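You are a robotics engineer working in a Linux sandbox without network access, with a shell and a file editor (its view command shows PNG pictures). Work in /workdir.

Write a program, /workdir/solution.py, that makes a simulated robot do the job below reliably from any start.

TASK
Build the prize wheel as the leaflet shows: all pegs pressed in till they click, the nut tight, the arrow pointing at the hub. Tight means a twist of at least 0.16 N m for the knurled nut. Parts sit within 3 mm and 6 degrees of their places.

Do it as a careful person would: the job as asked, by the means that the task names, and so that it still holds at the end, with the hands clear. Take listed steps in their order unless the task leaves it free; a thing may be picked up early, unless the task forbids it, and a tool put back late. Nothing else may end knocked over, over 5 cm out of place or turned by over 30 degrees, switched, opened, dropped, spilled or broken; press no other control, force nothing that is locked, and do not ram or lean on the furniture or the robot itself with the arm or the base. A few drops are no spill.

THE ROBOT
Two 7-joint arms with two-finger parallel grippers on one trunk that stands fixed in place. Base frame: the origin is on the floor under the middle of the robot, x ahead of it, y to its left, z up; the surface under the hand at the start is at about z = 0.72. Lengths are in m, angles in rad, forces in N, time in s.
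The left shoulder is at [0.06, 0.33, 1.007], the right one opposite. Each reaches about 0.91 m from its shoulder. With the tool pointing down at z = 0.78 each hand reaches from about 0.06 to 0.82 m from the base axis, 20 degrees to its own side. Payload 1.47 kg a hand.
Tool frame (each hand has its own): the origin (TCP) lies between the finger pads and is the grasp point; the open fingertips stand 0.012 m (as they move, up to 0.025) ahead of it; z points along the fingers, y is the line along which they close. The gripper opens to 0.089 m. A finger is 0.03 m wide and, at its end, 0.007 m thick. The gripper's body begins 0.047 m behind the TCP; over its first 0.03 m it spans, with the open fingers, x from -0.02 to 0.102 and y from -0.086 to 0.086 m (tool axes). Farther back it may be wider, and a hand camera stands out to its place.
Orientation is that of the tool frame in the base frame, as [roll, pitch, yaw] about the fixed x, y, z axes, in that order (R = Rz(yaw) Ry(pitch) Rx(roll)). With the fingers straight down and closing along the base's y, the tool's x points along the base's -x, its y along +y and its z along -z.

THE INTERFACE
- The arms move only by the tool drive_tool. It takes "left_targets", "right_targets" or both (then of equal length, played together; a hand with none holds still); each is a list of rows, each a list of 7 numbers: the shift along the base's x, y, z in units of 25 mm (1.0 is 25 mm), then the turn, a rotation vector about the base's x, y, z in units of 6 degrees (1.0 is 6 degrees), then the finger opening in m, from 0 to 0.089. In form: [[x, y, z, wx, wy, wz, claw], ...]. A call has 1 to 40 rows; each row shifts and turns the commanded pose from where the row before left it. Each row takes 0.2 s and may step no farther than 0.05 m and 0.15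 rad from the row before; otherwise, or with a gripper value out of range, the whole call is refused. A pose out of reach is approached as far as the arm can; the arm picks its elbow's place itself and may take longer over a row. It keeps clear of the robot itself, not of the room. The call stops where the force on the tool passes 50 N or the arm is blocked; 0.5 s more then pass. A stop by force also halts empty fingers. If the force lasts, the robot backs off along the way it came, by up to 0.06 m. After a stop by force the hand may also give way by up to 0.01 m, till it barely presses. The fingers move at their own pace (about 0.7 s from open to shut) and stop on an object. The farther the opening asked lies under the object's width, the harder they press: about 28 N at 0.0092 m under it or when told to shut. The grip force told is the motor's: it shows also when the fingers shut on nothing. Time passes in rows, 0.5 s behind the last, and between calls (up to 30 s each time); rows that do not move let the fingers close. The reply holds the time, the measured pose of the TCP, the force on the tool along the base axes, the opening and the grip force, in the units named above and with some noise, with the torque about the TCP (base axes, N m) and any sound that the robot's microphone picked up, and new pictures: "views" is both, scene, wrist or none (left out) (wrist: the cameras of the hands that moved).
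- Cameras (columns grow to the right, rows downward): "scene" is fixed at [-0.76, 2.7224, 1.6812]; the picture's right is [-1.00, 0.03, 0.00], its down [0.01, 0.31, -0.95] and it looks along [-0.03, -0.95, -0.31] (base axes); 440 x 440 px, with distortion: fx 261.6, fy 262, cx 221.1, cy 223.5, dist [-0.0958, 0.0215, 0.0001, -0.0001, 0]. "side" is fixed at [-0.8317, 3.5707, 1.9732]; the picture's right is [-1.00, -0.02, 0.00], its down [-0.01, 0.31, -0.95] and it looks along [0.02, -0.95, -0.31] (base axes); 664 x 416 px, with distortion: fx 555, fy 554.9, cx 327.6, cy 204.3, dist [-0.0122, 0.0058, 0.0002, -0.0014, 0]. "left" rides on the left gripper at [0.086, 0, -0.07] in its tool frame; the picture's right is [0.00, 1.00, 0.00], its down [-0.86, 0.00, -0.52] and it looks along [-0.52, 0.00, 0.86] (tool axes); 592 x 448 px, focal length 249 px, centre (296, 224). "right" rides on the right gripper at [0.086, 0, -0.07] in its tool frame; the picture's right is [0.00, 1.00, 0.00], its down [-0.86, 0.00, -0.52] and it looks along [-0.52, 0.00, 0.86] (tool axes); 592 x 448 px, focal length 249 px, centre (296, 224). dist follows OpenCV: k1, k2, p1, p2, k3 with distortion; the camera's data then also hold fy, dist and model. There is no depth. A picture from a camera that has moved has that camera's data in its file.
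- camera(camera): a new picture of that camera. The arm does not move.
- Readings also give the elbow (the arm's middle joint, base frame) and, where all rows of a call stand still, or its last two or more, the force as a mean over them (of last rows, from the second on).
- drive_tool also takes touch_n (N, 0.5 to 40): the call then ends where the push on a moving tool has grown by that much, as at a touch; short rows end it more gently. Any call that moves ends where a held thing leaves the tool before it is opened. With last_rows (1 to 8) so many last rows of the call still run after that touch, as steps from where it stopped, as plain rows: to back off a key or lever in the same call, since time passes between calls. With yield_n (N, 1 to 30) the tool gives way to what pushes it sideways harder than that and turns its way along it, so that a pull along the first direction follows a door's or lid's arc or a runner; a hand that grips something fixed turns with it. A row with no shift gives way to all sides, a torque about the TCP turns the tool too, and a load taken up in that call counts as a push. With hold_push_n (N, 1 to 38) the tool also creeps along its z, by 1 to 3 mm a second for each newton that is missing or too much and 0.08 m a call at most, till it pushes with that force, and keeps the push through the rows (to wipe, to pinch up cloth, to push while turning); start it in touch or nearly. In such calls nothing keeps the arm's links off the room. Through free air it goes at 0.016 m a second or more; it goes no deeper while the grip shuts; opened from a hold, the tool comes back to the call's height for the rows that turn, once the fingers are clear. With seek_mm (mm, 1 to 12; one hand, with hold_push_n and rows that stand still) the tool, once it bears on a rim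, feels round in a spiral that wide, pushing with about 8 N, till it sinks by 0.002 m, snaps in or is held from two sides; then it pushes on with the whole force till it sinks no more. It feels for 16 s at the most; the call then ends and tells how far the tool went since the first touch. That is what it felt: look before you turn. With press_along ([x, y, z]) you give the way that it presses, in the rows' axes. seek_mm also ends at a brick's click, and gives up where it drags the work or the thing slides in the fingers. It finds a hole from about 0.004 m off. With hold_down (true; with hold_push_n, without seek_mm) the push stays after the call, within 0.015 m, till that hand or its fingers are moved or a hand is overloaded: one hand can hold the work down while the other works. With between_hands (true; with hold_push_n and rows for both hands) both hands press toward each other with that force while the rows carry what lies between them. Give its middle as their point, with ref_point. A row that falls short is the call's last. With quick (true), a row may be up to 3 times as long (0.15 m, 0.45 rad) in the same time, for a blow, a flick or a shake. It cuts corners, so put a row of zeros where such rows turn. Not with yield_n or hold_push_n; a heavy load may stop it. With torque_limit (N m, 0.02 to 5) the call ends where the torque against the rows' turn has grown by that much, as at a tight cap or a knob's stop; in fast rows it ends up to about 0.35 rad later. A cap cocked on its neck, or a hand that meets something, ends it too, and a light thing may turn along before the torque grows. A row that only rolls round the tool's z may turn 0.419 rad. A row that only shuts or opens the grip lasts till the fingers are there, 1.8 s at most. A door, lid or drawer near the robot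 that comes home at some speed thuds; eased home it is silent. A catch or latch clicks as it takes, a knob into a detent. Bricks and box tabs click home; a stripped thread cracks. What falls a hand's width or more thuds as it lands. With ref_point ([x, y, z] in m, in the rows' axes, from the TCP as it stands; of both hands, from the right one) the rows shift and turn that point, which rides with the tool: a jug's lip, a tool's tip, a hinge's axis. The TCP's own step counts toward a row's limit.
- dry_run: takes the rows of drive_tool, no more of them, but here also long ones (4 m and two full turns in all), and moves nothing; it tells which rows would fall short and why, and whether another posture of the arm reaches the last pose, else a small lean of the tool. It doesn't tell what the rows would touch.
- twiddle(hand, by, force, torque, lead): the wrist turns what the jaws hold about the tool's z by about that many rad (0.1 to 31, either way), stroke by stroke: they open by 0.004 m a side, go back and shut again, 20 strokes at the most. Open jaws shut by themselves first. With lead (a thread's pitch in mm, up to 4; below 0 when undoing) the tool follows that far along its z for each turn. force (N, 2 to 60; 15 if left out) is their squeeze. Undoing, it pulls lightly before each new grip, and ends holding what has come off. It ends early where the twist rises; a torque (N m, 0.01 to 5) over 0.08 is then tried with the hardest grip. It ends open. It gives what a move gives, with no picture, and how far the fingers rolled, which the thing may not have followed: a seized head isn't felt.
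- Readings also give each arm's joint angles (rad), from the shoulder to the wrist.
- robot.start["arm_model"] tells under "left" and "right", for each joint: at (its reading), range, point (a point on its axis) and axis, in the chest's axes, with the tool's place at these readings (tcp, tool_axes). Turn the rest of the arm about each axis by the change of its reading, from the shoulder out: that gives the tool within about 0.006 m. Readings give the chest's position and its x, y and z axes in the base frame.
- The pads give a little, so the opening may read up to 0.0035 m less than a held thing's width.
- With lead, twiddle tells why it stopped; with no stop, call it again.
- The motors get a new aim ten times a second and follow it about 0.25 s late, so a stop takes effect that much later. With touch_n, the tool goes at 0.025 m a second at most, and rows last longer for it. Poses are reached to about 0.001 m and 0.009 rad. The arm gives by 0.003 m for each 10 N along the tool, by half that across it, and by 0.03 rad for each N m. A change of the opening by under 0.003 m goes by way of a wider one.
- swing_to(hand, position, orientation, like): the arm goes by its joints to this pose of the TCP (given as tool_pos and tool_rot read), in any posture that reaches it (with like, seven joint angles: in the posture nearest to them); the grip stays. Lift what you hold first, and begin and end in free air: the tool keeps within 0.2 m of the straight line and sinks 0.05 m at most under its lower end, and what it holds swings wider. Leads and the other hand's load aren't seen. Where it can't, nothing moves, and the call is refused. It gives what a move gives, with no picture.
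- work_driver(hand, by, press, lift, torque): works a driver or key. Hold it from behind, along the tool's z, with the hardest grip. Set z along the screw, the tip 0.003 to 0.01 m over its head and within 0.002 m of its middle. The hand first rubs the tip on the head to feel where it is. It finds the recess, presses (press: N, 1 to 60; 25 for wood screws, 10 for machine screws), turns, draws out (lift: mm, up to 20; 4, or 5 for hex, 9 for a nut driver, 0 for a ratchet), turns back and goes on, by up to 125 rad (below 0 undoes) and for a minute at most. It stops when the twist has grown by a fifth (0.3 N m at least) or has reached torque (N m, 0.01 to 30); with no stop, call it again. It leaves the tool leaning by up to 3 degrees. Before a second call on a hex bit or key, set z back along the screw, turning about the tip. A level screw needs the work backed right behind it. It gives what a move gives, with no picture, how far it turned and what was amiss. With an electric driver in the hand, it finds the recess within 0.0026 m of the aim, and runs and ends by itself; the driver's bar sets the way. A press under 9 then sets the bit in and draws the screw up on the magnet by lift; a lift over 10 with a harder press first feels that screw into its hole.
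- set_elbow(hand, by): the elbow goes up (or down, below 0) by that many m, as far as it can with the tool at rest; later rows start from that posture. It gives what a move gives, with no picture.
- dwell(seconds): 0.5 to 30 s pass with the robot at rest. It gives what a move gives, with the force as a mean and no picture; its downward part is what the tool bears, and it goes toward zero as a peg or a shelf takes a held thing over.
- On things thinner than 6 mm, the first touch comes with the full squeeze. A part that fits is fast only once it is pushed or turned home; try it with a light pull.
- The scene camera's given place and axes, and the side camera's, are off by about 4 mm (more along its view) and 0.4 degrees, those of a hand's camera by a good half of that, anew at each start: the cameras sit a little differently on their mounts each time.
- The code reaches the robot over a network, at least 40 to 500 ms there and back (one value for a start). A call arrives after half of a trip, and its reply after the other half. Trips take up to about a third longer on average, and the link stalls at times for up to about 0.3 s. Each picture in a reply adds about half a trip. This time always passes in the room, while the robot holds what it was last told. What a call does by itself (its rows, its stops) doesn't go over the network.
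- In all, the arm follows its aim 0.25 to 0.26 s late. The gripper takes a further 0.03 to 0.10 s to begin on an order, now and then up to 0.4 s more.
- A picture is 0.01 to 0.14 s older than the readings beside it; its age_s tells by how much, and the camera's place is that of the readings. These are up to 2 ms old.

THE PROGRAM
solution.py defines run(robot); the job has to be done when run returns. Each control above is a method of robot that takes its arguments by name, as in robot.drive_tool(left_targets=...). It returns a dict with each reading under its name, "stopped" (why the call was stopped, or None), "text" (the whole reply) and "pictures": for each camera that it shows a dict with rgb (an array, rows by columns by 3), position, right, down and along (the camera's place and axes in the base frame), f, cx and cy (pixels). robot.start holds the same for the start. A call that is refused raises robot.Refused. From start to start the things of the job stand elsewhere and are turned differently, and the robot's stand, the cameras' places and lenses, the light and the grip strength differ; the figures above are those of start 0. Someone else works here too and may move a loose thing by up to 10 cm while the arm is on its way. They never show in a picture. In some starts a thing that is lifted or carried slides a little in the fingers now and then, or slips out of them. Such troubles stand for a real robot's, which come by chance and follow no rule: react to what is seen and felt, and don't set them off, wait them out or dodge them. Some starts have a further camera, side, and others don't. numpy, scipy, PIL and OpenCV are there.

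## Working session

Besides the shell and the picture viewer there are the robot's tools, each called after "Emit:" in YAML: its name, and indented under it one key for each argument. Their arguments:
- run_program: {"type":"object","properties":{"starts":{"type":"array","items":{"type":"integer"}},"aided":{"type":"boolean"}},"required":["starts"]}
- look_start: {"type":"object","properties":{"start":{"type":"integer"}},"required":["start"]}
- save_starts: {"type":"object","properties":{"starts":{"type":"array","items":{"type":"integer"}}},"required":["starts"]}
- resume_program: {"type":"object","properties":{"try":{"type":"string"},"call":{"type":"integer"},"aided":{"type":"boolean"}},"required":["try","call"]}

Start 0 reads:
time_s: 0.0
left_tool_pos: [0.3722, 0.1218, 1.0829]
left_tool_rot: [-3.141, 0.0, 3.142]
left_wrist_force: [0.7, 0.7, 0.2]
left_wrist_torque: [0.01, -0.01, 0.01]
left_finger_gap: 0.0884
left_finger_force: 0.1
left_joint angles: [1.063, -0.382, -0.382, 2.056, -0.14, 1.443, -2.419]
left_elbow: [0.0441, 0.394, 1.2975]
right_tool_pos: [0.4426, -0.216, 1.0735]
right_tool_rot: [-3.141, 0.0, 3.14]
right_wrist_force: [0.4, 0.1, -0.4]
right_wrist_torque: [-0.02, -0.01, -0.03]
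right_finger_gap: 0.089
right_finger_force: 0.1
right_joint angles: [1.723, -0.723, -1.007, 1.972, -0.593, 1.602, -2.309]
right_elbow: [0.1293, -0.495, 1.2433]
chest position: [-0.0, 0.0, 1.0071]
chest axes: [[1.0, -0.0004, 0.0], [0.0004, 1.0, 0.0], [0.0, 0.0, 1.0]]
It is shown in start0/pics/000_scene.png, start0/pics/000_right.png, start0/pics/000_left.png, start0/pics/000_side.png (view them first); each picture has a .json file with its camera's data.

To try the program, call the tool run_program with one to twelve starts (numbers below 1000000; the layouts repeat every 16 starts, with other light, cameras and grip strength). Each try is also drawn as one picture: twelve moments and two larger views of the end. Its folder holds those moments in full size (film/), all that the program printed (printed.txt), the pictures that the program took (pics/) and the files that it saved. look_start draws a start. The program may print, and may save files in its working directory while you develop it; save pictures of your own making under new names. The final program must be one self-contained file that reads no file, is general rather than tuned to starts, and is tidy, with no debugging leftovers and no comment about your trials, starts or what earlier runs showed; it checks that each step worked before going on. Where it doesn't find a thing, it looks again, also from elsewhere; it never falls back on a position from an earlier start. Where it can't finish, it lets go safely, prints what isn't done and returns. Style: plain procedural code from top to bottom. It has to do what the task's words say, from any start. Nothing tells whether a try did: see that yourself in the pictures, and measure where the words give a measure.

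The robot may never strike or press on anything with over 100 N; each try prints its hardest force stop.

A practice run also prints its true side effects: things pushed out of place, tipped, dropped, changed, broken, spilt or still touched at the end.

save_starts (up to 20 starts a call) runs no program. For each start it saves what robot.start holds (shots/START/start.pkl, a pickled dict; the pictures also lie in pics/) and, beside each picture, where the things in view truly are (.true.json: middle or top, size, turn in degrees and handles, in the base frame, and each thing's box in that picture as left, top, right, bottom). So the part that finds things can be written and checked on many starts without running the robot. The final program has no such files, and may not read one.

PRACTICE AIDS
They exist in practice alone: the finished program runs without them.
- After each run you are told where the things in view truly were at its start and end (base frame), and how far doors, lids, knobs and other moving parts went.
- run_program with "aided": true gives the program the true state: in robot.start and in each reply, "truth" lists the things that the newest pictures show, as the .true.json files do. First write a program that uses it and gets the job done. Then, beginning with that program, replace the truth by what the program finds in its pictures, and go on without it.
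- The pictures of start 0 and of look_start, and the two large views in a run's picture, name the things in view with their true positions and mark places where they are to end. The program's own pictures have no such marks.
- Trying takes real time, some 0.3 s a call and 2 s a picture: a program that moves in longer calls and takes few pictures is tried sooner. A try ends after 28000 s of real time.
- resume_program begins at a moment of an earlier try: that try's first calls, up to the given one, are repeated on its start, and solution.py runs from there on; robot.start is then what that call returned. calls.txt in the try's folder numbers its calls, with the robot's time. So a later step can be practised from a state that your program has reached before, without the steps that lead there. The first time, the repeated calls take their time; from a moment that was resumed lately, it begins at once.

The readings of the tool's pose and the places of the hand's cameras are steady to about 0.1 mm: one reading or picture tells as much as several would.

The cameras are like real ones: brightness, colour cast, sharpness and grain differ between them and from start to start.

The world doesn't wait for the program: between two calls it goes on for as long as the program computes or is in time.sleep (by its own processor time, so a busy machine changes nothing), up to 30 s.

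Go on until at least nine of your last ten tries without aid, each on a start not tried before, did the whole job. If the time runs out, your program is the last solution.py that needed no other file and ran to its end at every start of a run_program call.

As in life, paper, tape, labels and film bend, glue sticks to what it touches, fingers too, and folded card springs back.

```bash
cd /workdir; ls -laR . | head -60; nproc; free -g; python3 -c "import cv2, scipy, numpy; print(cv2.__version__, scipy.__version__, numpy.__version__)"; pip list 2>/dev/null | head -80
```

```text
.:
total 16
drwxr-xr-x  4 agent agent 4096 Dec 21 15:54 .
drwxr-xr-x 22 root  root  4096 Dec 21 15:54 ..
drwxr-xr-x  2 agent agent 4096 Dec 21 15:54 pics
drwxr-xr-x  3 agent agent 4096 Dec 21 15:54 start0

./pics:
total 8
drwxr-xr-x 2 agent agent 4096 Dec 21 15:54 .
drwxr-xr-x 4 agent agent 4096 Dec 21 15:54 ..

./start0:
total 12
drwxr-xr-x 3 agent agent 4096 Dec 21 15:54 .
drwxr-xr-x 4 agent agent 4096 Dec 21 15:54 ..
drwxr-xr-x 2 agent agent 4096 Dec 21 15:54 pics

./start0/pics:
total 1384
drwxr-xr-x 2 agent agent   4096 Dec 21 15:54 .
drwxr-xr-x 3 agent agent   4096 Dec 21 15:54 ..
-rw-r--r-- 1 agent agent    194 Jan  1  1970 000_left.json
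-rw-r--r-- 1 agent agent 341066 Jan  1  1970 000_left.png
-rw-r--r-- 1 agent agent    195 Jan  1  1970 000_right.json
-rw-r--r-- 1 agent agent 339317 Jan  1  1970 000_right.png
-rw-r--r-- 1 agent agent    275 Jan  1  1970 000_scene.json
-rw-r--r-- 1 agent agent 282849 Jan  1  1970 000_scene.png
-rw-r--r-- 1 agent agent    279 Jan  1  1970 000_side.json
-rw-r--r-- 1 agent agent 419258 Jan  1  1970 000_side.png
2
               total        used        free      shared  buff/cache   available
Mem:               3           0           3           0           0           3
Swap:              0           0           0
4.12.0 1.16.1 2.3.5
```

View /workdir/start0/pics/000_scene.png

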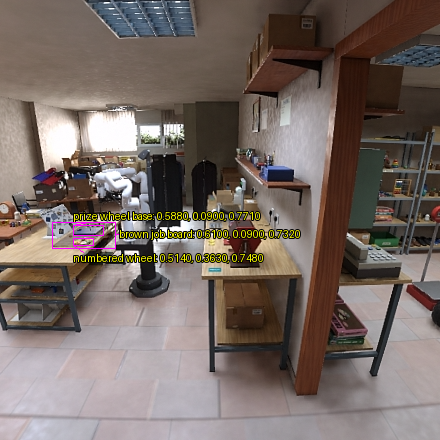

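View /workdir/start0/pics/000_right.png

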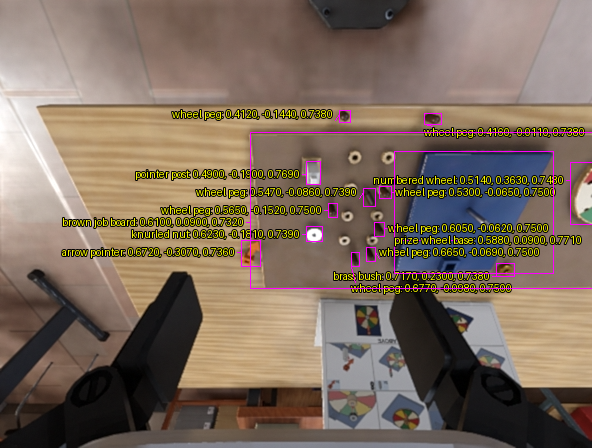

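View /workdir/start0/pics/000_left.png

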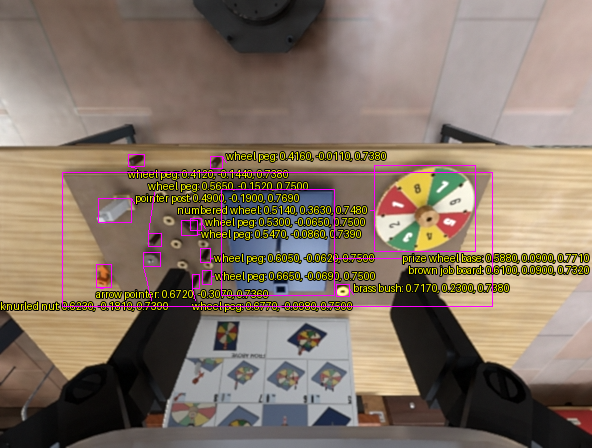

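View /workdir/start0/pics/000_side.png

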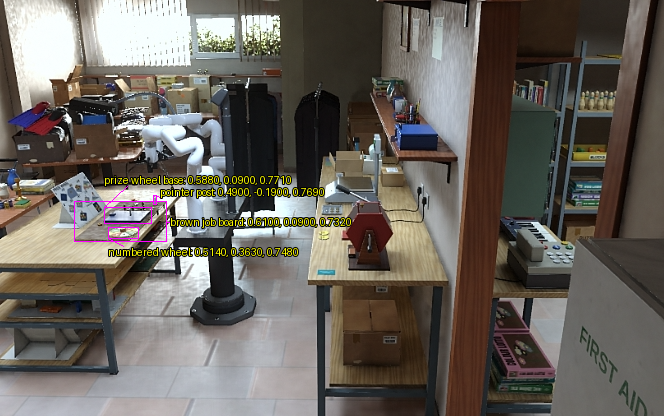

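Emit:
save_starts:
  starts: [0,1,2,3,4,5,6,7,8,9,10,11,12,13,14,15]

```text
shots/0: start.pkl, pics/000_scene.true.json, pics/000_right.true.json, pics/000_left.true.json, pics/000_side.true.json
shots/1: start.pkl, pics/000_scene.true.json, pics/000_right.true.json, pics/000_left.true.json, pics/000_side.true.json
shots/2: start.pkl, pics/000_scene.true.json, pics/000_right.true.json, pics/000_left.true.json, pics/000_side.true.json
shots/3: start.pkl, pics/000_scene.true.json, pics/000_right.true.json, pics/000_left.true.json, pics/000_side.true.json
shots/4: start.pkl, pics/000_scene.true.json, pics/000_right.true.json, pics/000_left.true.json, pics/000_side.true.json
shots/5: start.pkl, pics/000_scene.true.json, pics/000_right.true.json, pics/000_left.true.json, pics/000_side.true.json
shots/6: start.pkl, pics/000_scene.true.json, pics/000_right.true.json, pics/000_left.true.json, pics/000_side.true.json
shots/7: start.pkl, pics/000_scene.true.json, pics/000_right.true.json, pics/000_left.true.json, pics/000_side.true.json
shots/8: start.pkl, pics/000_scene.true.json, pics/000_right.true.json, pics/000_left.true.json, pics/000_side.true.json
shots/9: start.pkl, pics/000_scene.true.json, pics/000_right.true.json, pics/000_left.true.json, pics/000_side.true.json
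shots/10: start.pkl, pics/000_scene.true.json, pics/000_right.true.json, pics/000_left.true.json, pics/000_side.true.json
shots/11: start.pkl, pics/000_scene.true.json, pics/000_right.true.json, pics/000_left.true.json, pics/000_side.true.json
shots/12: start.pkl, pics/000_scene.true.json, pics/000_right.true.json, pics/000_left.true.json, pics/000_side.true.json
shots/13: start.pkl, pics/000_scene.true.json, pics/000_right.true.json, pics/000_left.true.json, pics/000_side.true.json
shots/14: start.pkl, pics/000_scene.true.json, pics/000_right.true.json, pics/000_left.true.json, pics/000_side.true.json
shots/15: start.pkl, pics/000_scene.true.json, pics/000_right.true.json, pics/000_left.true.json, pics/000_side.true.json
```

```bash
cd /workdir; cat start0/pics/*.json; python3 --version; python3 -c "
import pkgutil
print(sorted(m.name for m in pkgutil.iter_modules() if not m.name.startswith('_')))"; which gcc g++ cc
```

```text
{"position": [0.286, 0.1221, 1.1535], "right": [0.0015, 1.0, 0.0016], "down": [0.8565, -0.0022, 0.5161], "along": [0.5161, 0.0006, -0.8565], "f": 249.0, "cx": 296.0, "cy": 224.0, "age_s": 0.045}{"position": [0.3562, -0.2159, 1.1441], "right": [0.002, 1.0, 0.0017], "down": [0.8565, -0.0026, 0.5161], "along": [0.5161, 0.0004, -0.8565], "f": 249.0, "cx": 296.0, "cy": 224.0, "age_s": 0.051}{"position": [-0.76, 2.7224, 1.6812], "right": [-0.9996, 0.0299, 0.0], "down": [0.0093, 0.3119, -0.9501], "along": [-0.0284, -0.9497, -0.312], "f": 261.6, "cx": 221.1, "cy": 223.5, "fy": 262.0, "dist": [-0.0958, 0.0215, 0.0001, -0.0001, 0], "model": "radial", "age_s": 0.022}{"position": [-0.8317, 3.5707, 1.9732], "right": [-0.9997, -0.0228, 0.0], "down": [-0.0071, 0.3096, -0.9509], "along": [0.0217, -0.9506, -0.3096], "f": 555.0, "cx": 327.6, "cy": 204.3, "fy": 554.9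, "dist": [-0.0122, 0.0058, 0.0002, -0.0014, 0], "model": "radial", "age_s": 0.045}Python 3.13.15
['OpenGL', 'PIL', 'abc', 'absl', 'antigravity', 'argparse', 'array', 'ast', 'asyncio', 'base64', 'bdb', 'binascii', 'bisect', 'bz2', 'cProfile', 'calendar', 'cmath', 'cmd', 'code', 'codecs', 'codeop', 'collections', 'colorsys', 'compileall', 'concurrent', 'configparser', 'contextlib', 'contextvars', 'copy', 'copyreg', 'csv', 'ctypes', 'curses', 'cv2', 'dataclasses', 'datetime', 'dbm', 'decimal', 'difflib', 'dis', 'doctest', 'email', 'encodings', 'ensurepip', 'enum', 'etils', 'fcntl', 'filecmp', 'fileinput', 'fnmatch', 'fractions', 'fsspec', 'ftplib', 'functools', 'genericpath', 'getopt', 'getpass', 'gettext', 'glfw', 'glob', 'graphlib', 'grp', 'gzip', 'hashlib', 'heapq', 'hmac', 'html', 'http', 'idlelib', 'imaplib', 'importlib', 'importlib_resources', 'inspect', 'io', 'ipaddress', 'json', 'keyword', 'linecache', 'locale', 'logging', 'lzma', 'mailbox', 'math', 'mimetypes', 'mmap', 'modulefinder', 'mujoco', 'multiprocessing', 'netrc', 'ntpath', 'nturl2path', 'numbers', 'numpy', 'opcode', 'operator', 'optparse', 'os', 'pathlib', 'pdb', 'pickle', 'pickletools', 'pkgutil', 'platform', 'plistlib', 'poplib', 'posixpath', 'pprint', 'profile', 'pstats', 'pty', 'py_compile', 'pyclbr', 'pydoc', 'pydoc_data', 'pyexpat', 'queue', 'quopri', 'random', 're', 'readline', 'reprlib', 'resource', 'rlcompleter', 'robot_link', 'runpy', 'sched', 'scipy', 'secrets', 'select', 'selectors', 'shelve', 'shlex', 'shutil', 'signal', 'site', 'smtplib', 'socket', 'socketserver', 'sqlite3', 'sre_compile', 'sre_constants', 'sre_parse', 'ssl', 'stat', 'statistics', 'string', 'stringprep', 'struct', 'subprocess', 'symtable', 'sysconfig', 'syslog', 'tabnanny', 'tarfile', 'tempfile', 'termios', 'test', 'textwrap',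 'this', 'threading', 'timeit', 'tkinter', 'token', 'tokenize', 'tomllib', 'trace', 'traceback', 'tracemalloc', 'tty', 'turtle', 'turtledemo', 'types', 'typing', 'typing_extensions', 'unicodedata', 'unittest', 'urllib', 'uuid', 'venv', 'warnings', 'wave', 'weakref', 'webbrowser', 'wsgiref', 'xml', 'xmlrpc', 'xxlimited', 'xxlimited_35', 'xxsubtype', 'zipapp', 'zipfile', 'zipimport', 'zipp', 'zlib', 'zoneinfo']which: no gcc in (/usr/local/sbin:/usr/local/bin:/usr/sbin:/usr/bin:/sbin:/bin)
which: no g++ in (/usr/local/sbin:/usr/local/bin:/usr/sbin:/usr/bin:/sbin:/bin)
which: no cc in (/usr/local/sbin:/usr/local/bin:/usr/sbin:/usr/bin:/sbin:/bin)
```

```bash
cd /workdir; ls shots/0 shots/0/pics; python3 -c "
import json
for c in ['right','left']:
    d=json.load(open(f'shots/0/pics/000_{c}.true.json'))
    print(type(d))
    for t in (d if isinstance(d,list) else d.items()): print(t)
import pickle
s=pickle.load(open('shots/0/start.pkl','rb'))
for k,v in s.items():
    if k!='pictures': print(k,v)
print({k:{a:(b if a!='rgb' else b.shape) for a,b in v.items()} for k,v in s['pictures'].items()})
"
```

```text
shots/0:
pics
start.pkl

shots/0/pics:
000_left.json
000_left.png
000_left.true.json
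000_right.json
000_right.png
000_right.true.json
000_scene.json
000_scene.png
000_scene.true.json
000_side.json
000_side.png
000_side.true.json
<class 'dict'>
('time_s', 0.0)
('things', [{'name': 'brass bush', 'centre': [0.717, 0.23, 0.738], 'size': [0.028, 0.028, 0.012], 'yaw': -161.0, 'tilt': 0, 'foot_top_z': [0.732, 0.744], 'box': [496, 263, 514, 276]}, {'name': 'numbered wheel', 'centre': [0.514, 0.363, 0.748], 'size': [0.18, 0.18, 0.032], 'yaw': -132.0, 'tilt': 0, 'foot_top_z': [0.732, 0.764], 'box': [570, 162, 592, 224]}, {'name': 'pointer post', 'centre': [0.49, -0.19, 0.769], 'size': [0.018, 0.018, 0.074], 'yaw': -90.0, 'tilt': 0, 'foot_top_z': [0.732, 0.806], 'box': [306, 161, 320, 184]}, {'name': 'arrow pointer', 'centre': [0.672, -0.307, 0.736], 'size': [0.026, 0.075, 0.014], 'yaw': -117.0, 'tilt': 14, 'foot_top_z': [0.72, 0.752], 'box': [241, 240, 260, 266]}, {'name': 'wheel peg', 'centre': [0.416, -0.011, 0.738], 'size': [0.013, 0.013, 0.037], 'yaw': -13.0, 'tilt': 0, 'foot_top_z': [0.72, 0.757], 'box': [424, 113, 441, 124]}, {'name': 'wheel peg', 'centre': [0.53, -0.065, 0.75], 'size': [0.013, 0.013, 0.037], 'yaw': -90.0, 'tilt': 0, 'foot_top_z': [0.732, 0.769], 'box': [379, 186, 391, 198]}, {'name': 'wheel peg', 'centre': [0.605, -0.062, 0.75], 'size': [0.013, 0.013, 0.037], 'yaw': -141.0, 'tilt': 0, 'foot_top_z': [0.732, 0.769], 'box': [374, 222, 384, 236]}, {'name': 'wheel peg', 'centre': [0.665, -0.069, 0.75], 'size': [0.013, 0.013, 0.037], 'yaw': 2.0, 'tilt': 0, 'foot_top_z': [0.732, 0.769], 'box': [366, 247, 375, 261]}, {'name': 'wheel peg', 'centre': [0.412, -0.144, 0.738], 'size': [0.013, 0.013, 0.037], 'yaw': 75.0, 'tilt': 0, 'foot_top_z': [0.72, 0.757], 'box': [339, 110, 350, 122]}, {'name': 'wheel peg', 'centre': [0.547, -0.086, 0.739], 'size': [0.013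, 0.013, 0.037], 'yaw': -58.0, 'tilt': 90, 'foot_top_z': [0.729, 0.748], 'box': [363, 188, 375, 206]}, {'name': 'wheel peg', 'centre': [0.565, -0.152, 0.75], 'size': [0.013, 0.013, 0.037], 'yaw': -157.0, 'tilt': 0, 'foot_top_z': [0.732, 0.769], 'box': [328, 203, 337, 217]}, {'name': 'wheel peg', 'centre': [0.677, -0.098, 0.75], 'size': [0.013, 0.013, 0.037], 'yaw': 105.0, 'tilt': 0, 'foot_top_z': [0.732, 0.769], 'box': [351, 252, 359, 266]}, {'name': 'knurled nut', 'centre': [0.623, -0.181, 0.739], 'size': [0.03, 0.03, 0.014], 'yaw': -8.0, 'tilt': 0, 'foot_top_z': [0.732, 0.746], 'box': [306, 226, 322, 241]}, {'name': 'prize wheel base', 'centre': [0.588, 0.09, 0.771], 'size': [0.2, 0.245, 0.079], 'yaw': -90.0, 'tilt': 0, 'foot_top_z': [0.732, 0.811], 'box': [394, 151, 553, 273]}, {'name': 'brown job board', 'centre': [0.61, 0.09, 0.732], 'size': [0.76, 0.34, 0.024], 'yaw': -90.0, 'tilt': 0, 'foot_top_z': [0.72, 0.744], 'box': [250, 132, 592, 288]}])
<class 'dict'>
('time_s', 0.0)
('things', [{'name': 'brass bush', 'centre': [0.717, 0.23, 0.738], 'size': [0.028, 0.028, 0.012], 'yaw': -161.0, 'tilt': 0, 'foot_top_z': [0.732, 0.744], 'box': [336, 284, 349, 296]}, {'name': 'numbered wheel', 'centre': [0.514, 0.363, 0.748], 'size': [0.18, 0.18, 0.032], 'yaw': -132.0, 'tilt': 0, 'foot_top_z': [0.732, 0.764], 'box': [374, 165, 475, 251]}, {'name': 'pointer post', 'centre': [0.49, -0.19, 0.769], 'size': [0.018, 0.018, 0.074], 'yaw': -90.0, 'tilt': 0, 'foot_top_z': [0.732, 0.806], 'box': [98, 198, 131, 222]}, {'name': 'arrow pointer', 'centre': [0.672, -0.307, 0.736], 'size': [0.026, 0.075, 0.014], 'yaw': -117.0, 'tilt': 14, 'foot_top_z': [0.72, 0.752], 'box': [96, 264, 111, 287]}, {'name': 'wheel peg', 'centre': [0.416, -0.011, 0.738], 'size': [0.013, 0.013, 0.037], 'yaw': -13.0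, 'tilt': 0, 'foot_top_z': [0.72, 0.757], 'box': [210, 156, 222, 168]}, {'name': 'wheel peg', 'centre': [0.53, -0.065, 0.75], 'size': [0.013, 0.013, 0.037], 'yaw': -90.0, 'tilt': 0, 'foot_top_z': [0.732, 0.769], 'box': [190, 218, 201, 230]}, {'name': 'wheel peg', 'centre': [0.605, -0.062, 0.75], 'size': [0.013, 0.013, 0.037], 'yaw': -141.0, 'tilt': 0, 'foot_top_z': [0.732, 0.769], 'box': [200, 248, 210, 262]}, {'name': 'wheel peg', 'centre': [0.665, -0.069, 0.75], 'size': [0.013, 0.013, 0.037], 'yaw': 2.0, 'tilt': 0, 'foot_top_z': [0.732, 0.769], 'box': [202, 270, 211, 284]}, {'name': 'wheel peg', 'centre': [0.412, -0.144, 0.738], 'size': [0.013, 0.013, 0.037], 'yaw': 75.0, 'tilt': 0, 'foot_top_z': [0.72, 0.757], 'box': [128, 154, 144, 166]}, {'name': 'wheel peg', 'centre': [0.547, -0.086, 0.739], 'size': [0.013, 0.013, 0.037], 'yaw': -58.0, 'tilt': 90, 'foot_top_z': [0.729, 0.748], 'box': [181, 220, 197, 235]}, {'name': 'wheel peg', 'centre': [0.565, -0.152, 0.75], 'size': [0.013, 0.013, 0.037], 'yaw': -157.0, 'tilt': 0, 'foot_top_z': [0.732, 0.769], 'box': [148, 233, 161, 246]}, {'name': 'wheel peg', 'centre': [0.677, -0.098, 0.75], 'size': [0.013, 0.013, 0.037], 'yaw': 105.0, 'tilt': 0, 'foot_top_z': [0.732, 0.769], 'box': [192, 274, 199, 288]}, {'name': 'knurled nut', 'centre': [0.623, -0.181, 0.739], 'size': [0.03, 0.03, 0.014], 'yaw': -8.0, 'tilt': 0, 'foot_top_z': [0.732, 0.746], 'box': [143, 252, 160, 266]}, {'name': 'prize wheel base', 'centre': [0.588, 0.09, 0.771], 'size': [0.2, 0.245, 0.079], 'yaw': -90.0, 'tilt': 0, 'foot_top_z': [0.732, 0.811], 'box': [221, 189, 334, 295]}, {'name': 'brown job board', 'centre': [0.61, 0.09, 0.732], 'size': [0.76, 0.34, 0.024], 'yaw': -90.0, 'tilt': 0, 'foot_top_z': [0.72, 0.744], 'box': [62, 172, 492, 306]}])
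stopped None
text time_s: 0.0
left_tool_pos: [0.3722, 0.1218, 1.0829]
left_tool_rot: [-3.141, 0.0, 3.142]
left_wrist_force: [0.7, 0.7, 0.2]
left_wrist_torque: [0.01, -0.01, 0.01]
left_finger_gap: 0.0884
left_finger_force: 0.1
left_joint angles: [1.063, -0.382, -0.382, 2.056, -0.14, 1.443, -2.419]
left_elbow: [0.0441, 0.394, 1.2975]
right_tool_pos: [0.4426, -0.216, 1.0735]
right_tool_rot: [-3.141, 0.0, 3.14]
right_wrist_force: [0.4, 0.1, -0.4]
right_wrist_torque: [-0.02, -0.01, -0.03]
right_finger_gap: 0.089
right_finger_force: 0.1
right_joint angles: [1.723, -0.723, -1.007, 1.972, -0.593, 1.602, -2.309]
right_elbow: [0.1293, -0.495, 1.2433]
chest position: [-0.0, 0.0, 1.0071]
chest axes: [[1.0, -0.0004, 0.0], [0.0004, 1.0, 0.0], [0.0, 0.0, 1.0]]
time_s 0.0
left_tool_pos [0.3722, 0.1218, 1.0829]
left_tool_rot [-3.141, 0.0, 3.142]
left_wrist_force [0.7, 0.7, 0.2]
left_wrist_torque [0.01, -0.01, 0.01]
left_finger_gap 0.0884
left_finger_force 0.1
left_joint angles [1.063, -0.382, -0.382, 2.056, -0.14, 1.443, -2.419]
left_elbow [0.0441, 0.394, 1.2975]
right_tool_pos [0.4426, -0.216, 1.0735]
right_tool_rot [-3.141, 0.0, 3.14]
right_wrist_force [0.4, 0.1, -0.4]
right_wrist_torque [-0.02, -0.01, -0.03]
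right_finger_gap 0.089
right_finger_force 0.1
right_joint angles [1.723, -0.723, -1.007, 1.972, -0.593, 1.602, -2.309]
right_elbow [0.1293, -0.495, 1.2433]
chest position [-0.0, 0.0, 1.0071]
chest axes [[1.0, -0.0004, 0.0], [0.0004, 1.0, 0.0], [0.0, 0.0, 1.0]]
arm_model {'left': {'at': [1.06238, -0.38153, -0.38223, 2.05547, -0.1405, 1.44391, -2.41868], 'range': [[-3.05433, 3.05433], [-2.02458, 2.05949], [-3.05433, 3.05433], [-0.05236, 3.15905], [-3.05433, 3.05433], [-1.65806, 3.10669], [-3.05433, 3.05433]], 'point': [[0.06, 0.33, 0.0], [0.06, 0.33, 0.0], [0.0069, 0.4253, 0.2719], [0.046, 0.3954, 0.2901], [0.3152, 0.1722, 0.3228], [0.3152, 0.1722, 0.3228], [0.3721, 0.1219, 0.2258]], 'axis': [[0.0, 0.0, -1.0], [0.8735, 0.4868, 0.0], [0.1813, -0.3253, -0.9281], [0.642, 0.754, -0.1389], [-0.7436, 0.6565, 0.1266], [0.6618, 0.7497, 0.0], [0.0, 0.0, 1.0]], 'slides': [False, False, False, False, False, False, False], 'tcp': [0.3721, 0.1219, 0.076], 'tool_axes': [[-1.0, 0.0004, 0.0], [0.0004, 1.0, 0.0], [0.0, 0.0, -1.0]]}, 'right': {'at': [1.72281, -0.72292, -1.00705, 1.97275, -0.59376, 1.60291, -2.30994], 'range': [[-3.05433, 3.05433], [-2.02458, 2.05949], [-3.05433, 3.05433], [-0.05236, 3.15905], [-3.05433, 3.05433], [-1.65806, 3.10669], [-3.05433, 3.05433]], 'point': [[0.06, -0.33, 0.0], [0.06, -0.33, 0.0], [0.0894, -0.5216, 0.2197], [0.13, -0.4941, 0.2383], [0.3915, -0.272, 0.3134], [0.3915, -0.272, 0.3134], [0.4427, -0.2159, 0.2164]], 'axis': [[0.0, 0.0, 1.0], [-0.9885, -0.1515, 0.0], [0.1002, -0.654, 0.7499], [-0.6241, 0.5456, 0.5592], [0.6739, 0.7381, 0.032], [-0.7385, 0.6742, 0.0001], [-0.0002, -0.0001, -1.0]], 'slides': [False, False, False, False, False, False, False], 'tcp': [0.4427, -0.2159, 0.0666], 'tool_axes': [[-1.0, 0.0008, 0.0002], [0.0008, 1.0, -0.0001], [-0.0002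, -0.0001, -1.0]]}}
{'scene': {'position': array([-0.76  ,  2.7224,  1.6812]), 'right': array([-0.9996,  0.0299,  0.    ]), 'down': array([ 0.0093,  0.3119, -0.9501]), 'along': array([-0.0284, -0.9497, -0.312 ]), 'f': 261.6, 'cx': 221.1, 'cy': 223.5, 'fy': 262.0, 'dist': array([-0.0958,  0.0215,  0.0001, -0.0001,  0.    ]), 'model': 'radial', 'age_s': 0.022, 'rgb': (440, 440, 3)}, 'right': {'position': array([ 0.3562, -0.2159,  1.1441]), 'right': array([0.002 , 1.    , 0.0017]), 'down': array([ 0.8565, -0.0026,  0.5161]), 'along': array([ 5.161e-01,  4.000e-04, -8.565e-01]), 'f': 249.0, 'cx': 296.0, 'cy': 224.0, 'age_s': 0.051, 'rgb': (448, 592, 3)}, 'left': {'position': array([0.286 , 0.1221, 1.1535]), 'right': array([0.0015, 1.    , 0.0016]), 'down': array([ 0.8565, -0.0022,  0.5161]), 'along': array([ 5.161e-01,  6.000e-04, -8.565e-01]), 'f': 249.0, 'cx': 296.0, 'cy': 224.0, 'age_s': 0.045, 'rgb': (448, 592, 3)}, 'side': {'position': array([-0.8317,  3.5707,  1.9732]), 'right': array([-0.9997, -0.0228,  0.    ]), 'down': array([-0.0071,  0.3096, -0.9509]), 'along': array([ 0.0217, -0.9506, -0.3096]), 'f': 555.0, 'cx': 327.6, 'cy': 204.3, 'fy': 554.9, 'dist': array([-0.0122,  0.0058,  0.0002, -0.0014,  0.    ]), 'model': 'radial', 'age_s': 0.045, 'rgb': (416, 664, 3)}}
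```

```bash
cd /workdir; mkdir -p dev; cat > dev/list.py <<'E'
import json,pickle,glob
for s in range(16):
    st=pickle.load(open(f'shots/{s}/start.pkl','rb'))
    print('==',s,st['left_tool_pos'],st['right_tool_pos'],list(st['pictures']),st['chest position'])
    seen={}
    for f in glob.glob(f'shots/{s}/pics/*.true.json'):
        for t in json.load(open(f))['things']:
            seen[(t['name'],tuple(t['centre']))]=t
    for k in sorted(seen):
        t=seen[k]
        print('  ',t['name'][:16],t['centre'],t['size'] if t['name']!='wheel peg' else '',t['yaw'],t['tilt'],t['foot_top_z'],{a:b for a,b in t.items() if a not in('name','centre','size','yaw','tilt','foot_top_z','box')} or '')
E
python3 dev/list.py | sed 's/, /,/g'
```

```text
== 0 [0.3722,0.1218,1.0829] [0.4426,-0.216,1.0735] ['scene','right','left','side'] [-0.0,0.0,1.0071]
   arrow pointer [0.672,-0.307,0.736] [0.026,0.075,0.014] -117.0 14 [0.72,0.752] 
   brass bush [0.717,0.23,0.738] [0.028,0.028,0.012] -161.0 0 [0.732,0.744] 
   brown job board [0.61,0.09,0.732] [0.76,0.34,0.024] -90.0 0 [0.72,0.744] 
   knurled nut [0.623,-0.181,0.739] [0.03,0.03,0.014] -8.0 0 [0.732,0.746] 
   numbered wheel [0.514,0.363,0.748] [0.18,0.18,0.032] -132.0 0 [0.732,0.764] 
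   pointer post [0.49,-0.19,0.769] [0.018,0.018,0.074] -90.0 0 [0.732,0.806] 
   prize wheel base [0.588,0.09,0.771] [0.2,0.245,0.079] -90.0 0 [0.732,0.811] 
   wheel peg [0.412,-0.144,0.738]  75.0 0 [0.72,0.757] 
   wheel peg [0.416,-0.011,0.738]  -13.0 0 [0.72,0.757] 
   wheel peg [0.53,-0.065,0.75]  -90.0 0 [0.732,0.769] 
   wheel peg [0.547,-0.086,0.739]  -58.0 90 [0.729,0.748] 
   wheel peg [0.565,-0.152,0.75]  -157.0 0 [0.732,0.769] 
   wheel peg [0.605,-0.062,0.75]  -141.0 0 [0.732,0.769] 
   wheel peg [0.665,-0.069,0.75]  2.0 0 [0.732,0.769] 
   wheel peg [0.677,-0.098,0.75]  105.0 0 [0.732,0.769] 
== 1 [0.4554,0.0816,1.0272] [0.5012,-0.2773,0.9771] ['scene','right','left','side'] [0.0001,0.0002,1.0069]
   arrow pointer [0.671,-0.226,0.739] [0.026,0.075,0.014] 124.0 0 [0.732,0.746] 
   brass bush [0.756,0.228,0.738] [0.028,0.028,0.012] 21.0 0 [0.732,0.744] 
   brown job board [0.61,0.04,0.732] [0.76,0.34,0.024] -90.0 0 [0.72,0.744] 
   knurled nut [0.534,-0.255,0.739] [0.03,0.03,0.014] -147.0 0 [0.732,0.746] 
   numbered wheel [0.55,0.275,0.748] [0.18,0.18,0.032] -90.0 0 [0.732,0.764] 
   pointer post [0.49,-0.24,0.769] [0.018,0.018,0.074] -90.0 0 [0.732,0.806] 
   prize wheel base [0.588,0.04,0.771] [0.2,0.245,0.079] -90.0 0 [0.732,0.811] 
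   wheel peg [0.442,-0.09,0.75]  -76.0 0 [0.732,0.769] 
   wheel peg [0.479,-0.144,0.75]  -90.0 0 [0.732,0.769] 
   wheel peg [0.53,-0.115,0.75]  -90.0 0 [0.732,0.769] 
   wheel peg [0.581,-0.197,0.75]  75.0 0 [0.732,0.769] 
   wheel peg [0.603,-0.094,0.75]  70.0 0 [0.732,0.769] 
   wheel peg [0.606,-0.159,0.75]  144.0 0 [0.732,0.769] 
   wheel peg [0.64,-0.17,0.75]  -90.0 0 [0.732,0.769] 
   wheel peg [0.685,-0.106,0.75]  39.0 0 [0.732,0.769] 
== 2 [0.4477,0.1161,1.0349] [0.4879,-0.1919,0.9788] ['scene','right','left','side'] [-0.0001,0.0001,1.0069]
   arrow pointer [0.666,-0.284,0.743] [0.026,0.075,0.014] -166.0 24 [0.72,0.765] 
   brass bush [0.683,0.373,0.738] [0.028,0.028,0.012] -33.0 0 [0.732,0.744] 
   brown job board [0.61,0.09,0.732] [0.76,0.34,0.024] -90.0 0 [0.72,0.744] 
   knurled nut [0.555,-0.173,0.739] [0.03,0.03,0.014] 155.0 0 [0.732,0.746] 
   numbered wheel [0.513,0.349,0.748] [0.18,0.18,0.032] -77.0 0 [0.732,0.764] 
   pointer post [0.49,-0.19,0.769] [0.018,0.018,0.074] -90.0 0 [0.732,0.806] 
   prize wheel base [0.588,0.09,0.771] [0.2,0.245,0.079] -90.0 0 [0.732,0.811] 
   wheel peg [0.463,-0.133,0.75]  6.0 0 [0.732,0.769] 
   wheel peg [0.473,-0.05,0.75]  134.0 0 [0.732,0.769] 
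   wheel peg [0.508,-0.126,0.75]  -85.0 0 [0.732,0.769] 
   wheel peg [0.547,-0.089,0.75]  -64.0 0 [0.732,0.769] 
   wheel peg [0.585,-0.12,0.75]  -90.0 0 [0.732,0.769] 
   wheel peg [0.585,-0.065,0.75]  -90.0 0 [0.732,0.769] 
   wheel peg [0.629,-0.084,0.75]  47.0 0 [0.732,0.769] 
   wheel peg [0.693,-0.136,0.75]  81.0 0 [0.732,0.769] 
== 3 [0.4588,0.2014,1.0101] [0.4949,-0.296,0.9878] ['scene','right','left','side'] [-0.0,-0.0001,1.007]
   arrow pointer [0.719,-0.115,0.739] [0.026,0.075,0.014] -16.0 0 [0.732,0.746] 
   brass bush [0.675,0.286,0.738] [0.028,0.028,0.012] 89.0 0 [0.732,0.744] 
   brown job board [0.61,0.04,0.732] [0.76,0.34,0.024] -90.0 0 [0.72,0.744] 
   knurled nut [0.53,-0.243,0.739] [0.03,0.03,0.014] -166.0 0 [0.732,0.746] 
   numbered wheel [0.525,0.275,0.748] [0.18,0.18,0.032] 170.0 0 [0.732,0.764] 
   pointer post [0.49,-0.24,0.769] [0.018,0.018,0.074] -90.0 0 [0.732,0.806] 
   prize wheel base [0.588,0.04,0.771] [0.2,0.245,0.079] -90.0 0 [0.732,0.811] 
   wheel peg [0.416,-0.082,0.738]  36.0 0 [0.72,0.757] 
   wheel peg [0.43,-0.17,0.738]  -111.0 0 [0.72,0.757] 
   wheel peg [0.517,-0.084,0.75]  106.0 0 [0.732,0.769] 
   wheel peg [0.53,-0.17,0.75]  -90.0 0 [0.732,0.769] 
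   wheel peg [0.555,-0.143,0.75]  9.0 0 [0.732,0.769] 
   wheel peg [0.572,-0.085,0.75]  154.0 0 [0.732,0.769] 
   wheel peg [0.623,-0.098,0.75]  -179.0 0 [0.732,0.769] 
   wheel peg [0.67,-0.135,0.75]  65.0 0 [0.732,0.769] 
== 4 [0.4343,0.1607,1.0628] [0.4476,-0.2042,0.9965] ['scene','right','left','side'] [0.0001,0.0002,1.0071]
   arrow pointer [0.7,-0.216,0.739] [0.026,0.075,0.014] -22.0 0 [0.732,0.746] 
   brass bush [0.653,0.283,0.738] [0.028,0.028,0.012] 140.0 0 [0.732,0.744] 
   brown job board [0.61,0.14,0.732] [0.76,0.34,0.024] -90.0 0 [0.72,0.744] 
   knurled nut [0.586,-0.174,0.739] [0.03,0.03,0.014] -47.0 0 [0.732,0.746] 
   numbered wheel [0.492,0.409,0.748] [0.18,0.18,0.032] 33.0 0 [0.732,0.764] 
   pointer post [0.49,-0.14,0.769] [0.018,0.018,0.074] -90.0 0 [0.732,0.806] 
   prize wheel base [0.588,0.14,0.771] [0.2,0.245,0.079] -90.0 0 [0.732,0.811] 
   wheel peg [0.427,-0.019,0.738]  95.0 0 [0.72,0.757] 
   wheel peg [0.428,-0.065,0.732]  -20.0 58 [0.716,0.749] 
   wheel peg [0.509,-0.047,0.75]  -73.0 0 [0.732,0.769] 
   wheel peg [0.54,-0.028,0.75]  -123.0 0 [0.732,0.769] 
   wheel peg [0.566,-0.099,0.75]  -146.0 0 [0.732,0.769] 
   wheel peg [0.61,0.005,0.75]  88.0 0 [0.732,0.769] 
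   wheel peg [0.65,-0.109,0.75]  -149.0 0 [0.732,0.769] 
   wheel peg [0.699,0.004,0.75]  159.0 0 [0.732,0.769] 
== 5 [0.4576,0.2233,0.9779] [0.4295,-0.1729,1.0648] ['scene','right','left','side'] [0.0001,0.0002,1.007]
   arrow pointer [0.656,-0.215,0.739] [0.026,0.075,0.014] 33.0 0 [0.732,0.746] 
   brass bush [0.694,0.275,0.738] [0.028,0.028,0.012] 93.0 0 [0.732,0.744] 
   brown job board [0.61,0.14,0.732] [0.76,0.34,0.024] -90.0 0 [0.72,0.744] 
   knurled nut [0.57,-0.14,0.739] [0.03,0.03,0.014] -90.0 0 [0.732,0.746] 
   numbered wheel [0.498,0.404,0.748] [0.18,0.18,0.032] -167.0 0 [0.732,0.764] 
   pointer post [0.49,-0.14,0.769] [0.018,0.018,0.074] -90.0 0 [0.732,0.806] 
   prize wheel base [0.588,0.14,0.771] [0.2,0.245,0.079] -90.0 0 [0.732,0.811] 
   wheel peg [0.415,0.038,0.738]  -165.0 0 [0.72,0.757] 
   wheel peg [0.421,-0.081,0.726]  -88.0 90 [0.717,0.735] 
   wheel peg [0.548,-0.028,0.75]  87.0 0 [0.732,0.769] 
   wheel peg [0.549,-0.09,0.75]  -126.0 0 [0.732,0.769] 
   wheel peg [0.585,-0.015,0.75]  -90.0 0 [0.732,0.769] 
   wheel peg [0.598,-0.082,0.75]  -68.0 0 [0.732,0.769] 
   wheel peg [0.628,-0.1,0.75]  -75.0 0 [0.732,0.769] 
   wheel peg [0.688,-0.038,0.75]  38.0 0 [0.732,0.769] 
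== 6 [0.4625,0.0127,0.9887] [0.4798,-0.3943,1.018] ['scene','right','left','side'] [-0.0,0.0001,1.0069]
   arrow pointer [0.611,-0.392,0.739] [0.026,0.075,0.014] -164.0 0 [0.732,0.746] 
   brass bush [0.676,0.088,0.738] [0.028,0.028,0.012] 35.0 0 [0.732,0.744] 
   brown job board [0.61,-0.06,0.732] [0.76,0.34,0.024] -90.0 0 [0.72,0.744] 
   knurled nut [0.546,-0.337,0.739] [0.03,0.03,0.014] -48.0 0 [0.732,0.746] 
   numbered wheel [0.55,0.175,0.748] [0.18,0.18,0.032] -90.0 0 [0.732,0.764] 
   pointer post [0.49,-0.34,0.769] [0.018,0.018,0.074] -90.0 0 [0.732,0.806] 
   prize wheel base [0.587,-0.06,0.771] [0.2,0.245,0.079] -90.0 0 [0.732,0.811] 
   wheel peg [0.418,-0.229,0.738]  114.0 0 [0.72,0.757] 
   wheel peg [0.515,-0.285,0.75]  -123.0 0 [0.732,0.769] 
   wheel peg [0.542,-0.257,0.75]  89.0 0 [0.732,0.769] 
   wheel peg [0.555,-0.191,0.75]  -134.0 0 [0.732,0.769] 
   wheel peg [0.586,-0.185,0.75]  -5.0 0 [0.732,0.769] 
   wheel peg [0.603,-0.29,0.75]  -2.0 0 [0.732,0.769] 
   wheel peg [0.658,-0.266,0.75]  11.0 0 [0.732,0.769] 
   wheel peg [0.669,-0.228,0.75]  27.0 0 [0.732,0.769] 
== 7 [0.4597,0.0517,0.9904] [0.3775,-0.268,1.0849] ['scene','right','left','side'] [0.0001,0.0003,1.007]
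   arrow pointer [0.618,-0.379,0.739] [0.026,0.075,0.014] 94.0 0 [0.732,0.746] 
   brass bush [0.432,-0.054,0.733] [0.028,0.028,0.012] 155.0 39 [0.717,0.749] 
   brown job board [0.61,-0.01,0.732] [0.76,0.34,0.024] -90.0 0 [0.72,0.744] 
   knurled nut [0.594,-0.279,0.739] [0.03,0.03,0.014] -33.0 0 [0.732,0.746] 
   numbered wheel [0.519,0.255,0.748] [0.18,0.18,0.032] -179.0 0 [0.732,0.764] 
   pointer post [0.49,-0.29,0.769] [0.018,0.018,0.074] -90.0 0 [0.732,0.806] 
   prize wheel base [0.587,-0.01,0.771] [0.2,0.245,0.079] -90.0 0 [0.732,0.811] 
   wheel peg [0.444,-0.255,0.75]  -176.0 0 [0.732,0.769] 
   wheel peg [0.461,-0.197,0.75]  103.0 0 [0.732,0.769] 
   wheel peg [0.5,-0.226,0.75]  84.0 0 [0.732,0.769] 
   wheel peg [0.53,-0.165,0.75]  -90.0 0 [0.732,0.769] 
   wheel peg [0.585,-0.22,0.75]  -90.0 0 [0.732,0.769] 
   wheel peg [0.622,-0.131,0.75]  -5.0 0 [0.732,0.769] 
   wheel peg [0.654,-0.136,0.75]  50.0 0 [0.732,0.769] 
   wheel peg [0.667,-0.217,0.75]  -134.0 0 [0.732,0.769] 
== 8 [0.452,0.2357,1.0258] [0.4456,-0.2259,1.0848] ['scene','right','left','side'] [0.0001,0.0,1.007]
   arrow pointer [0.747,-0.111,0.739] [0.026,0.075,0.014] -154.0 0 [0.732,0.746] 
   brass bush [0.754,0.209,0.738] [0.028,0.028,0.012] 69.0 0 [0.732,0.744] 
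   brown job board [0.61,0.14,0.732] [0.76,0.34,0.024] -90.0 0 [0.72,0.744] 
   knurled nut [0.59,-0.135,0.739] [0.03,0.03,0.014] -55.0 0 [0.732,0.746] 
   numbered wheel [0.596,0.382,0.748] [0.18,0.18,0.032] 104.0 0 [0.732,0.764] 
   pointer post [0.49,-0.14,0.769] [0.018,0.018,0.074] -90.0 0 [0.732,0.806] 
   prize wheel base [0.588,0.14,0.771] [0.2,0.245,0.079] -90.0 0 [0.732,0.811] 
   wheel peg [0.454,-0.037,0.75]  -95.0 0 [0.732,0.769] 
   wheel peg [0.456,-0.12,0.75]  177.0 0 [0.732,0.769] 
   wheel peg [0.491,-0.022,0.75]  39.0 0 [0.732,0.769] 
   wheel peg [0.513,-0.105,0.75]  -4.0 0 [0.732,0.769] 
   wheel peg [0.545,-0.022,0.75]  -141.0 0 [0.732,0.769] 
   wheel peg [0.565,-0.072,0.75]  31.0 0 [0.732,0.769] 
   wheel peg [0.673,-0.003,0.75]  -144.0 0 [0.732,0.769] 
   wheel peg [0.689,-0.117,0.75]  3.0 0 [0.732,0.769] 
== 9 [0.3812,0.0905,1.0721] [0.4082,-0.218,1.0703] ['scene','right','left','side'] [0.0001,0.0,1.007]
   arrow pointer [0.717,-0.303,0.739] [0.026,0.075,0.014] 6.0 0 [0.732,0.746] 
   brass bush [0.712,0.238,0.738] [0.028,0.028,0.012] 104.0 0 [0.732,0.744] 
   brown job board [0.61,0.04,0.732] [0.76,0.34,0.024] -90.0 0 [0.72,0.744] 
   knurled nut [0.544,-0.271,0.739] [0.03,0.03,0.014] 82.0 0 [0.732,0.746] 
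   numbered wheel [0.539,0.325,0.748] [0.18,0.18,0.032] 11.0 0 [0.732,0.764] 
   pointer post [0.49,-0.24,0.769] [0.018,0.018,0.074] -90.0 0 [0.732,0.806] 
   prize wheel base [0.588,0.04,0.771] [0.2,0.245,0.079] -90.0 0 [0.732,0.811] 
   wheel peg [0.442,-0.164,0.75]  77.0 0 [0.732,0.769] 
   wheel peg [0.469,-0.095,0.75]  -94.0 0 [0.732,0.769] 
   wheel peg [0.503,-0.112,0.75]  160.0 0 [0.732,0.769] 
   wheel peg [0.544,-0.227,0.75]  -65.0 0 [0.732,0.769] 
   wheel peg [0.56,-0.108,0.75]  -143.0 0 [0.732,0.769] 
   wheel peg [0.585,-0.17,0.75]  -90.0 0 [0.732,0.769] 
   wheel peg [0.625,-0.141,0.75]  132.0 0 [0.732,0.769] 
   wheel peg [0.632,-0.195,0.75]  -30.0 0 [0.732,0.769] 
== 10 [0.3889,0.0446,1.0525] [0.384,-0.2587,1.0851] ['scene','right','left','side'] [0.0001,-0.0001,1.007]
   arrow pointer [0.646,-0.417,0.734] [0.026,0.075,0.014] -15.0 11 [0.719,0.748] 
   brass bush [0.695,0.223,0.738] [0.028,0.028,0.012] 78.0 0 [0.732,0.744] 
   brown job board [0.61,-0.01,0.732] [0.76,0.34,0.024] -90.0 0 [0.72,0.744] 
   knurled nut [0.57,-0.29,0.739] [0.03,0.03,0.014] -90.0 0 [0.732,0.746] 
   numbered wheel [0.491,0.24,0.748] [0.18,0.18,0.032] -141.0 0 [0.732,0.764] 
   pointer post [0.49,-0.29,0.769] [0.018,0.018,0.074] -90.0 0 [0.732,0.806] 
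   prize wheel base [0.587,-0.01,0.771] [0.2,0.245,0.079] -90.0 0 [0.732,0.811] 
   wheel peg [0.433,-0.218,0.738]  124.0 0 [0.72,0.757] 
   wheel peg [0.471,-0.135,0.75]  -69.0 0 [0.732,0.769] 
   wheel peg [0.504,-0.171,0.75]  -177.0 0 [0.732,0.769] 
   wheel peg [0.535,-0.243,0.75]  106.0 0 [0.732,0.769] 
   wheel peg [0.567,-0.144,0.75]  8.0 0 [0.732,0.769] 
   wheel peg [0.582,-0.188,0.75]  115.0 0 [0.732,0.769] 
   wheel peg [0.643,-0.141,0.75]  -36.0 0 [0.732,0.769] 
   wheel peg [0.671,-0.214,0.75]  -54.0 0 [0.732,0.769] 
== 11 [0.4452,0.1261,0.9796] [0.5847,-0.2834,0.978] ['scene','right','left','side'] [0.0,0.0001,1.0069]
   arrow pointer [0.741,-0.079,0.739] [0.026,0.075,0.014] -26.0 0 [0.732,0.746] 
   brass bush [0.471,0.062,0.726] [0.028,0.028,0.012] -145.0 0 [0.72,0.732] 
   brown job board [0.66,0.09,0.732] [0.76,0.34,0.024] -90.0 0 [0.72,0.744] 
   knurled nut [0.62,-0.19,0.739] [0.03,0.03,0.014] -90.0 0 [0.732,0.746] 
   numbered wheel [0.569,0.339,0.748] [0.18,0.18,0.032] 93.0 0 [0.732,0.764] 
   pointer post [0.54,-0.19,0.769] [0.018,0.018,0.074] -90.0 0 [0.732,0.806] 
   prize wheel base [0.638,0.09,0.771] [0.2,0.245,0.079] -90.0 0 [0.732,0.811] 
   wheel peg [0.525,-0.065,0.75]  -90.0 0 [0.732,0.769] 
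   wheel peg [0.542,-0.139,0.75]  58.0 0 [0.732,0.769] 
   wheel peg [0.581,-0.148,0.75]  89.0 0 [0.732,0.769] 
   wheel peg [0.595,-0.05,0.75]  127.0 0 [0.732,0.769] 
   wheel peg [0.635,-0.065,0.75]  -90.0 0 [0.732,0.769] 
   wheel peg [0.67,-0.162,0.75]  19.0 0 [0.732,0.769] 
   wheel peg [0.69,-0.12,0.75]  -90.0 0 [0.732,0.769] 
   wheel peg [0.69,-0.065,0.75]  -90.0 0 [0.732,0.769] 
== 12 [0.4345,0.1598,1.0136] [0.604,-0.2175,0.9771] ['scene','right','left','side'] [-0.0001,-0.0002,1.007]
   arrow pointer [0.707,-0.248,0.739] [0.026,0.075,0.014] 2.0 0 [0.732,0.746] 
   brown job board [0.61,0.14,0.732] [0.76,0.34,0.024] -90.0 0 [0.72,0.744] 
   knurled nut [0.57,-0.14,0.739] [0.03,0.03,0.014] -90.0 0 [0.732,0.746] 
   numbered wheel [0.508,0.422,0.748] [0.18,0.18,0.032] 103.0 0 [0.732,0.764] 
   pointer post [0.49,-0.14,0.769] [0.018,0.018,0.074] -90.0 0 [0.732,0.806] 
   prize wheel base [0.588,0.14,0.771] [0.2,0.245,0.079] -90.0 0 [0.732,0.811] 
   scrap tray [0.635,-0.215,0.546] [0.17,0.25,0.028] -90.0 0 [0.532,0.56] 
   wheel peg [0.445,-0.035,0.75]  153.0 0 [0.732,0.769] 
   wheel peg [0.475,-0.07,0.75]  -90.0 0 [0.732,0.769] 
   wheel peg [0.53,-0.07,0.75]  -90.0 0 [0.732,0.769] 
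   wheel peg [0.53,-0.015,0.75]  -90.0 0 [0.732,0.769] 
   wheel peg [0.585,-0.07,0.75]  -90.0 0 [0.732,0.769] 
   wheel peg [0.596,-0.041,0.75]  -145.0 0 [0.732,0.769] 
   wheel peg [0.617,-0.005,0.75]  46.0 0 [0.732,0.769] 
   wheel peg [0.64,-0.07,0.75]  -90.0 0 [0.732,0.769] 
== 13 [0.4503,0.107,1.0024] [0.4728,-0.347,1.0198] ['scene','right','left','side'] [-0.0003,-0.0,1.007]
   arrow pointer [0.659,-0.334,0.739] [0.026,0.075,0.014] 53.0 0 [0.732,0.746] 
   brass bush [0.69,0.299,0.738] [0.028,0.028,0.012] -5.0 0 [0.732,0.744] 
   brown job board [0.61,0.04,0.732] [0.76,0.34,0.024] -90.0 0 [0.72,0.744] 
   knurled nut [0.622,-0.262,0.739] [0.03,0.03,0.014] -118.0 0 [0.732,0.746] 
   numbered wheel [0.529,0.288,0.748] [0.18,0.18,0.032] -81.0 0 [0.732,0.764] 
   pointer post [0.49,-0.24,0.769] [0.018,0.018,0.074] -90.0 0 [0.732,0.806] 
   prize wheel base [0.588,0.04,0.771] [0.2,0.245,0.079] -90.0 0 [0.732,0.811] 
   wheel peg [0.463,-0.088,0.75]  -157.0 0 [0.732,0.769] 
   wheel peg [0.475,-0.17,0.75]  -90.0 0 [0.732,0.769] 
   wheel peg [0.525,-0.194,0.75]  54.0 0 [0.732,0.769] 
   wheel peg [0.562,-0.088,0.75]  70.0 0 [0.732,0.769] 
   wheel peg [0.585,-0.139,0.75]  -3.0 0 [0.732,0.769] 
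   wheel peg [0.621,-0.183,0.75]  -85.0 0 [0.732,0.769] 
   wheel peg [0.706,-0.093,0.75]  98.0 0 [0.732,0.769] 
   wheel peg [0.714,-0.186,0.75]  153.0 0 [0.732,0.769] 
== 14 [0.4568,0.0737,1.0181] [0.3923,-0.2452,1.0693] ['scene','right','left','side'] [0.0001,-0.0001,1.007]
   arrow pointer [0.757,-0.304,0.739] [0.026,0.075,0.014] 112.0 0 [0.732,0.746] 
   brass bush [0.687,0.228,0.738] [0.028,0.028,0.012] 83.0 0 [0.732,0.744] 
   brown job board [0.61,0.04,0.732] [0.76,0.34,0.024] -90.0 0 [0.72,0.744] 
   knurled nut [0.57,-0.24,0.739] [0.03,0.03,0.014] -90.0 0 [0.732,0.746] 
   numbered wheel [0.528,0.285,0.748] [0.18,0.18,0.032] -35.0 0 [0.732,0.764] 
   pointer post [0.49,-0.24,0.769] [0.018,0.018,0.074] -90.0 0 [0.732,0.806] 
   prize wheel base [0.588,0.04,0.771] [0.2,0.245,0.079] -90.0 0 [0.732,0.811] 
   wheel peg [0.422,-0.068,0.738]  -79.0 0 [0.72,0.757] 
   wheel peg [0.451,-0.159,0.75]  178.0 0 [0.732,0.769] 
   wheel peg [0.493,-0.208,0.75]  -172.0 0 [0.732,0.769] 
   wheel peg [0.564,-0.117,0.75]  -116.0 0 [0.732,0.769] 
   wheel peg [0.598,-0.126,0.75]  118.0 0 [0.732,0.769] 
   wheel peg [0.612,-0.21,0.75]  59.0 0 [0.732,0.769] 
   wheel peg [0.64,-0.115,0.75]  -90.0 0 [0.732,0.769] 
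   wheel peg [0.696,-0.163,0.75]  -69.0 0 [0.732,0.769] 
== 15 [0.3868,0.0608,1.0838] [0.3781,-0.267,1.0848] ['scene','right','left','side'] [0.0002,0.0,1.007]
   arrow pointer [0.59,-0.335,0.739] [0.026,0.075,0.014] 42.0 0 [0.732,0.746] 
   brass bush [0.683,0.238,0.738] [0.028,0.028,0.012] 129.0 0 [0.732,0.744] 
   brown job board [0.61,0.04,0.732] [0.76,0.34,0.024] -90.0 0 [0.72,0.744] 
   knurled nut [0.618,-0.222,0.739] [0.03,0.03,0.014] 6.0 0 [0.732,0.746] 
   numbered wheel [0.543,0.307,0.748] [0.18,0.18,0.032] -97.0 0 [0.732,0.764] 
   pointer post [0.49,-0.24,0.769] [0.018,0.018,0.074] -90.0 0 [0.732,0.806] 
   prize wheel base [0.588,0.04,0.771] [0.2,0.245,0.079] -90.0 0 [0.732,0.811] 
   wheel peg [0.473,-0.196,0.75]  -17.0 0 [0.732,0.769] 
   wheel peg [0.512,-0.113,0.75]  144.0 0 [0.732,0.769] 
   wheel peg [0.53,-0.17,0.75]  -90.0 0 [0.732,0.769] 
   wheel peg [0.557,-0.128,0.75]  -173.0 0 [0.732,0.769] 
   wheel peg [0.601,-0.184,0.75]  1.0 0 [0.732,0.769] 
   wheel peg [0.601,-0.098,0.75]  5.0 0 [0.732,0.769] 
   wheel peg [0.671,-0.202,0.75]  158.0 0 [0.732,0.769] 
   wheel peg [0.693,-0.114,0.75]  75.0 0 [0.732,0.769] 
```

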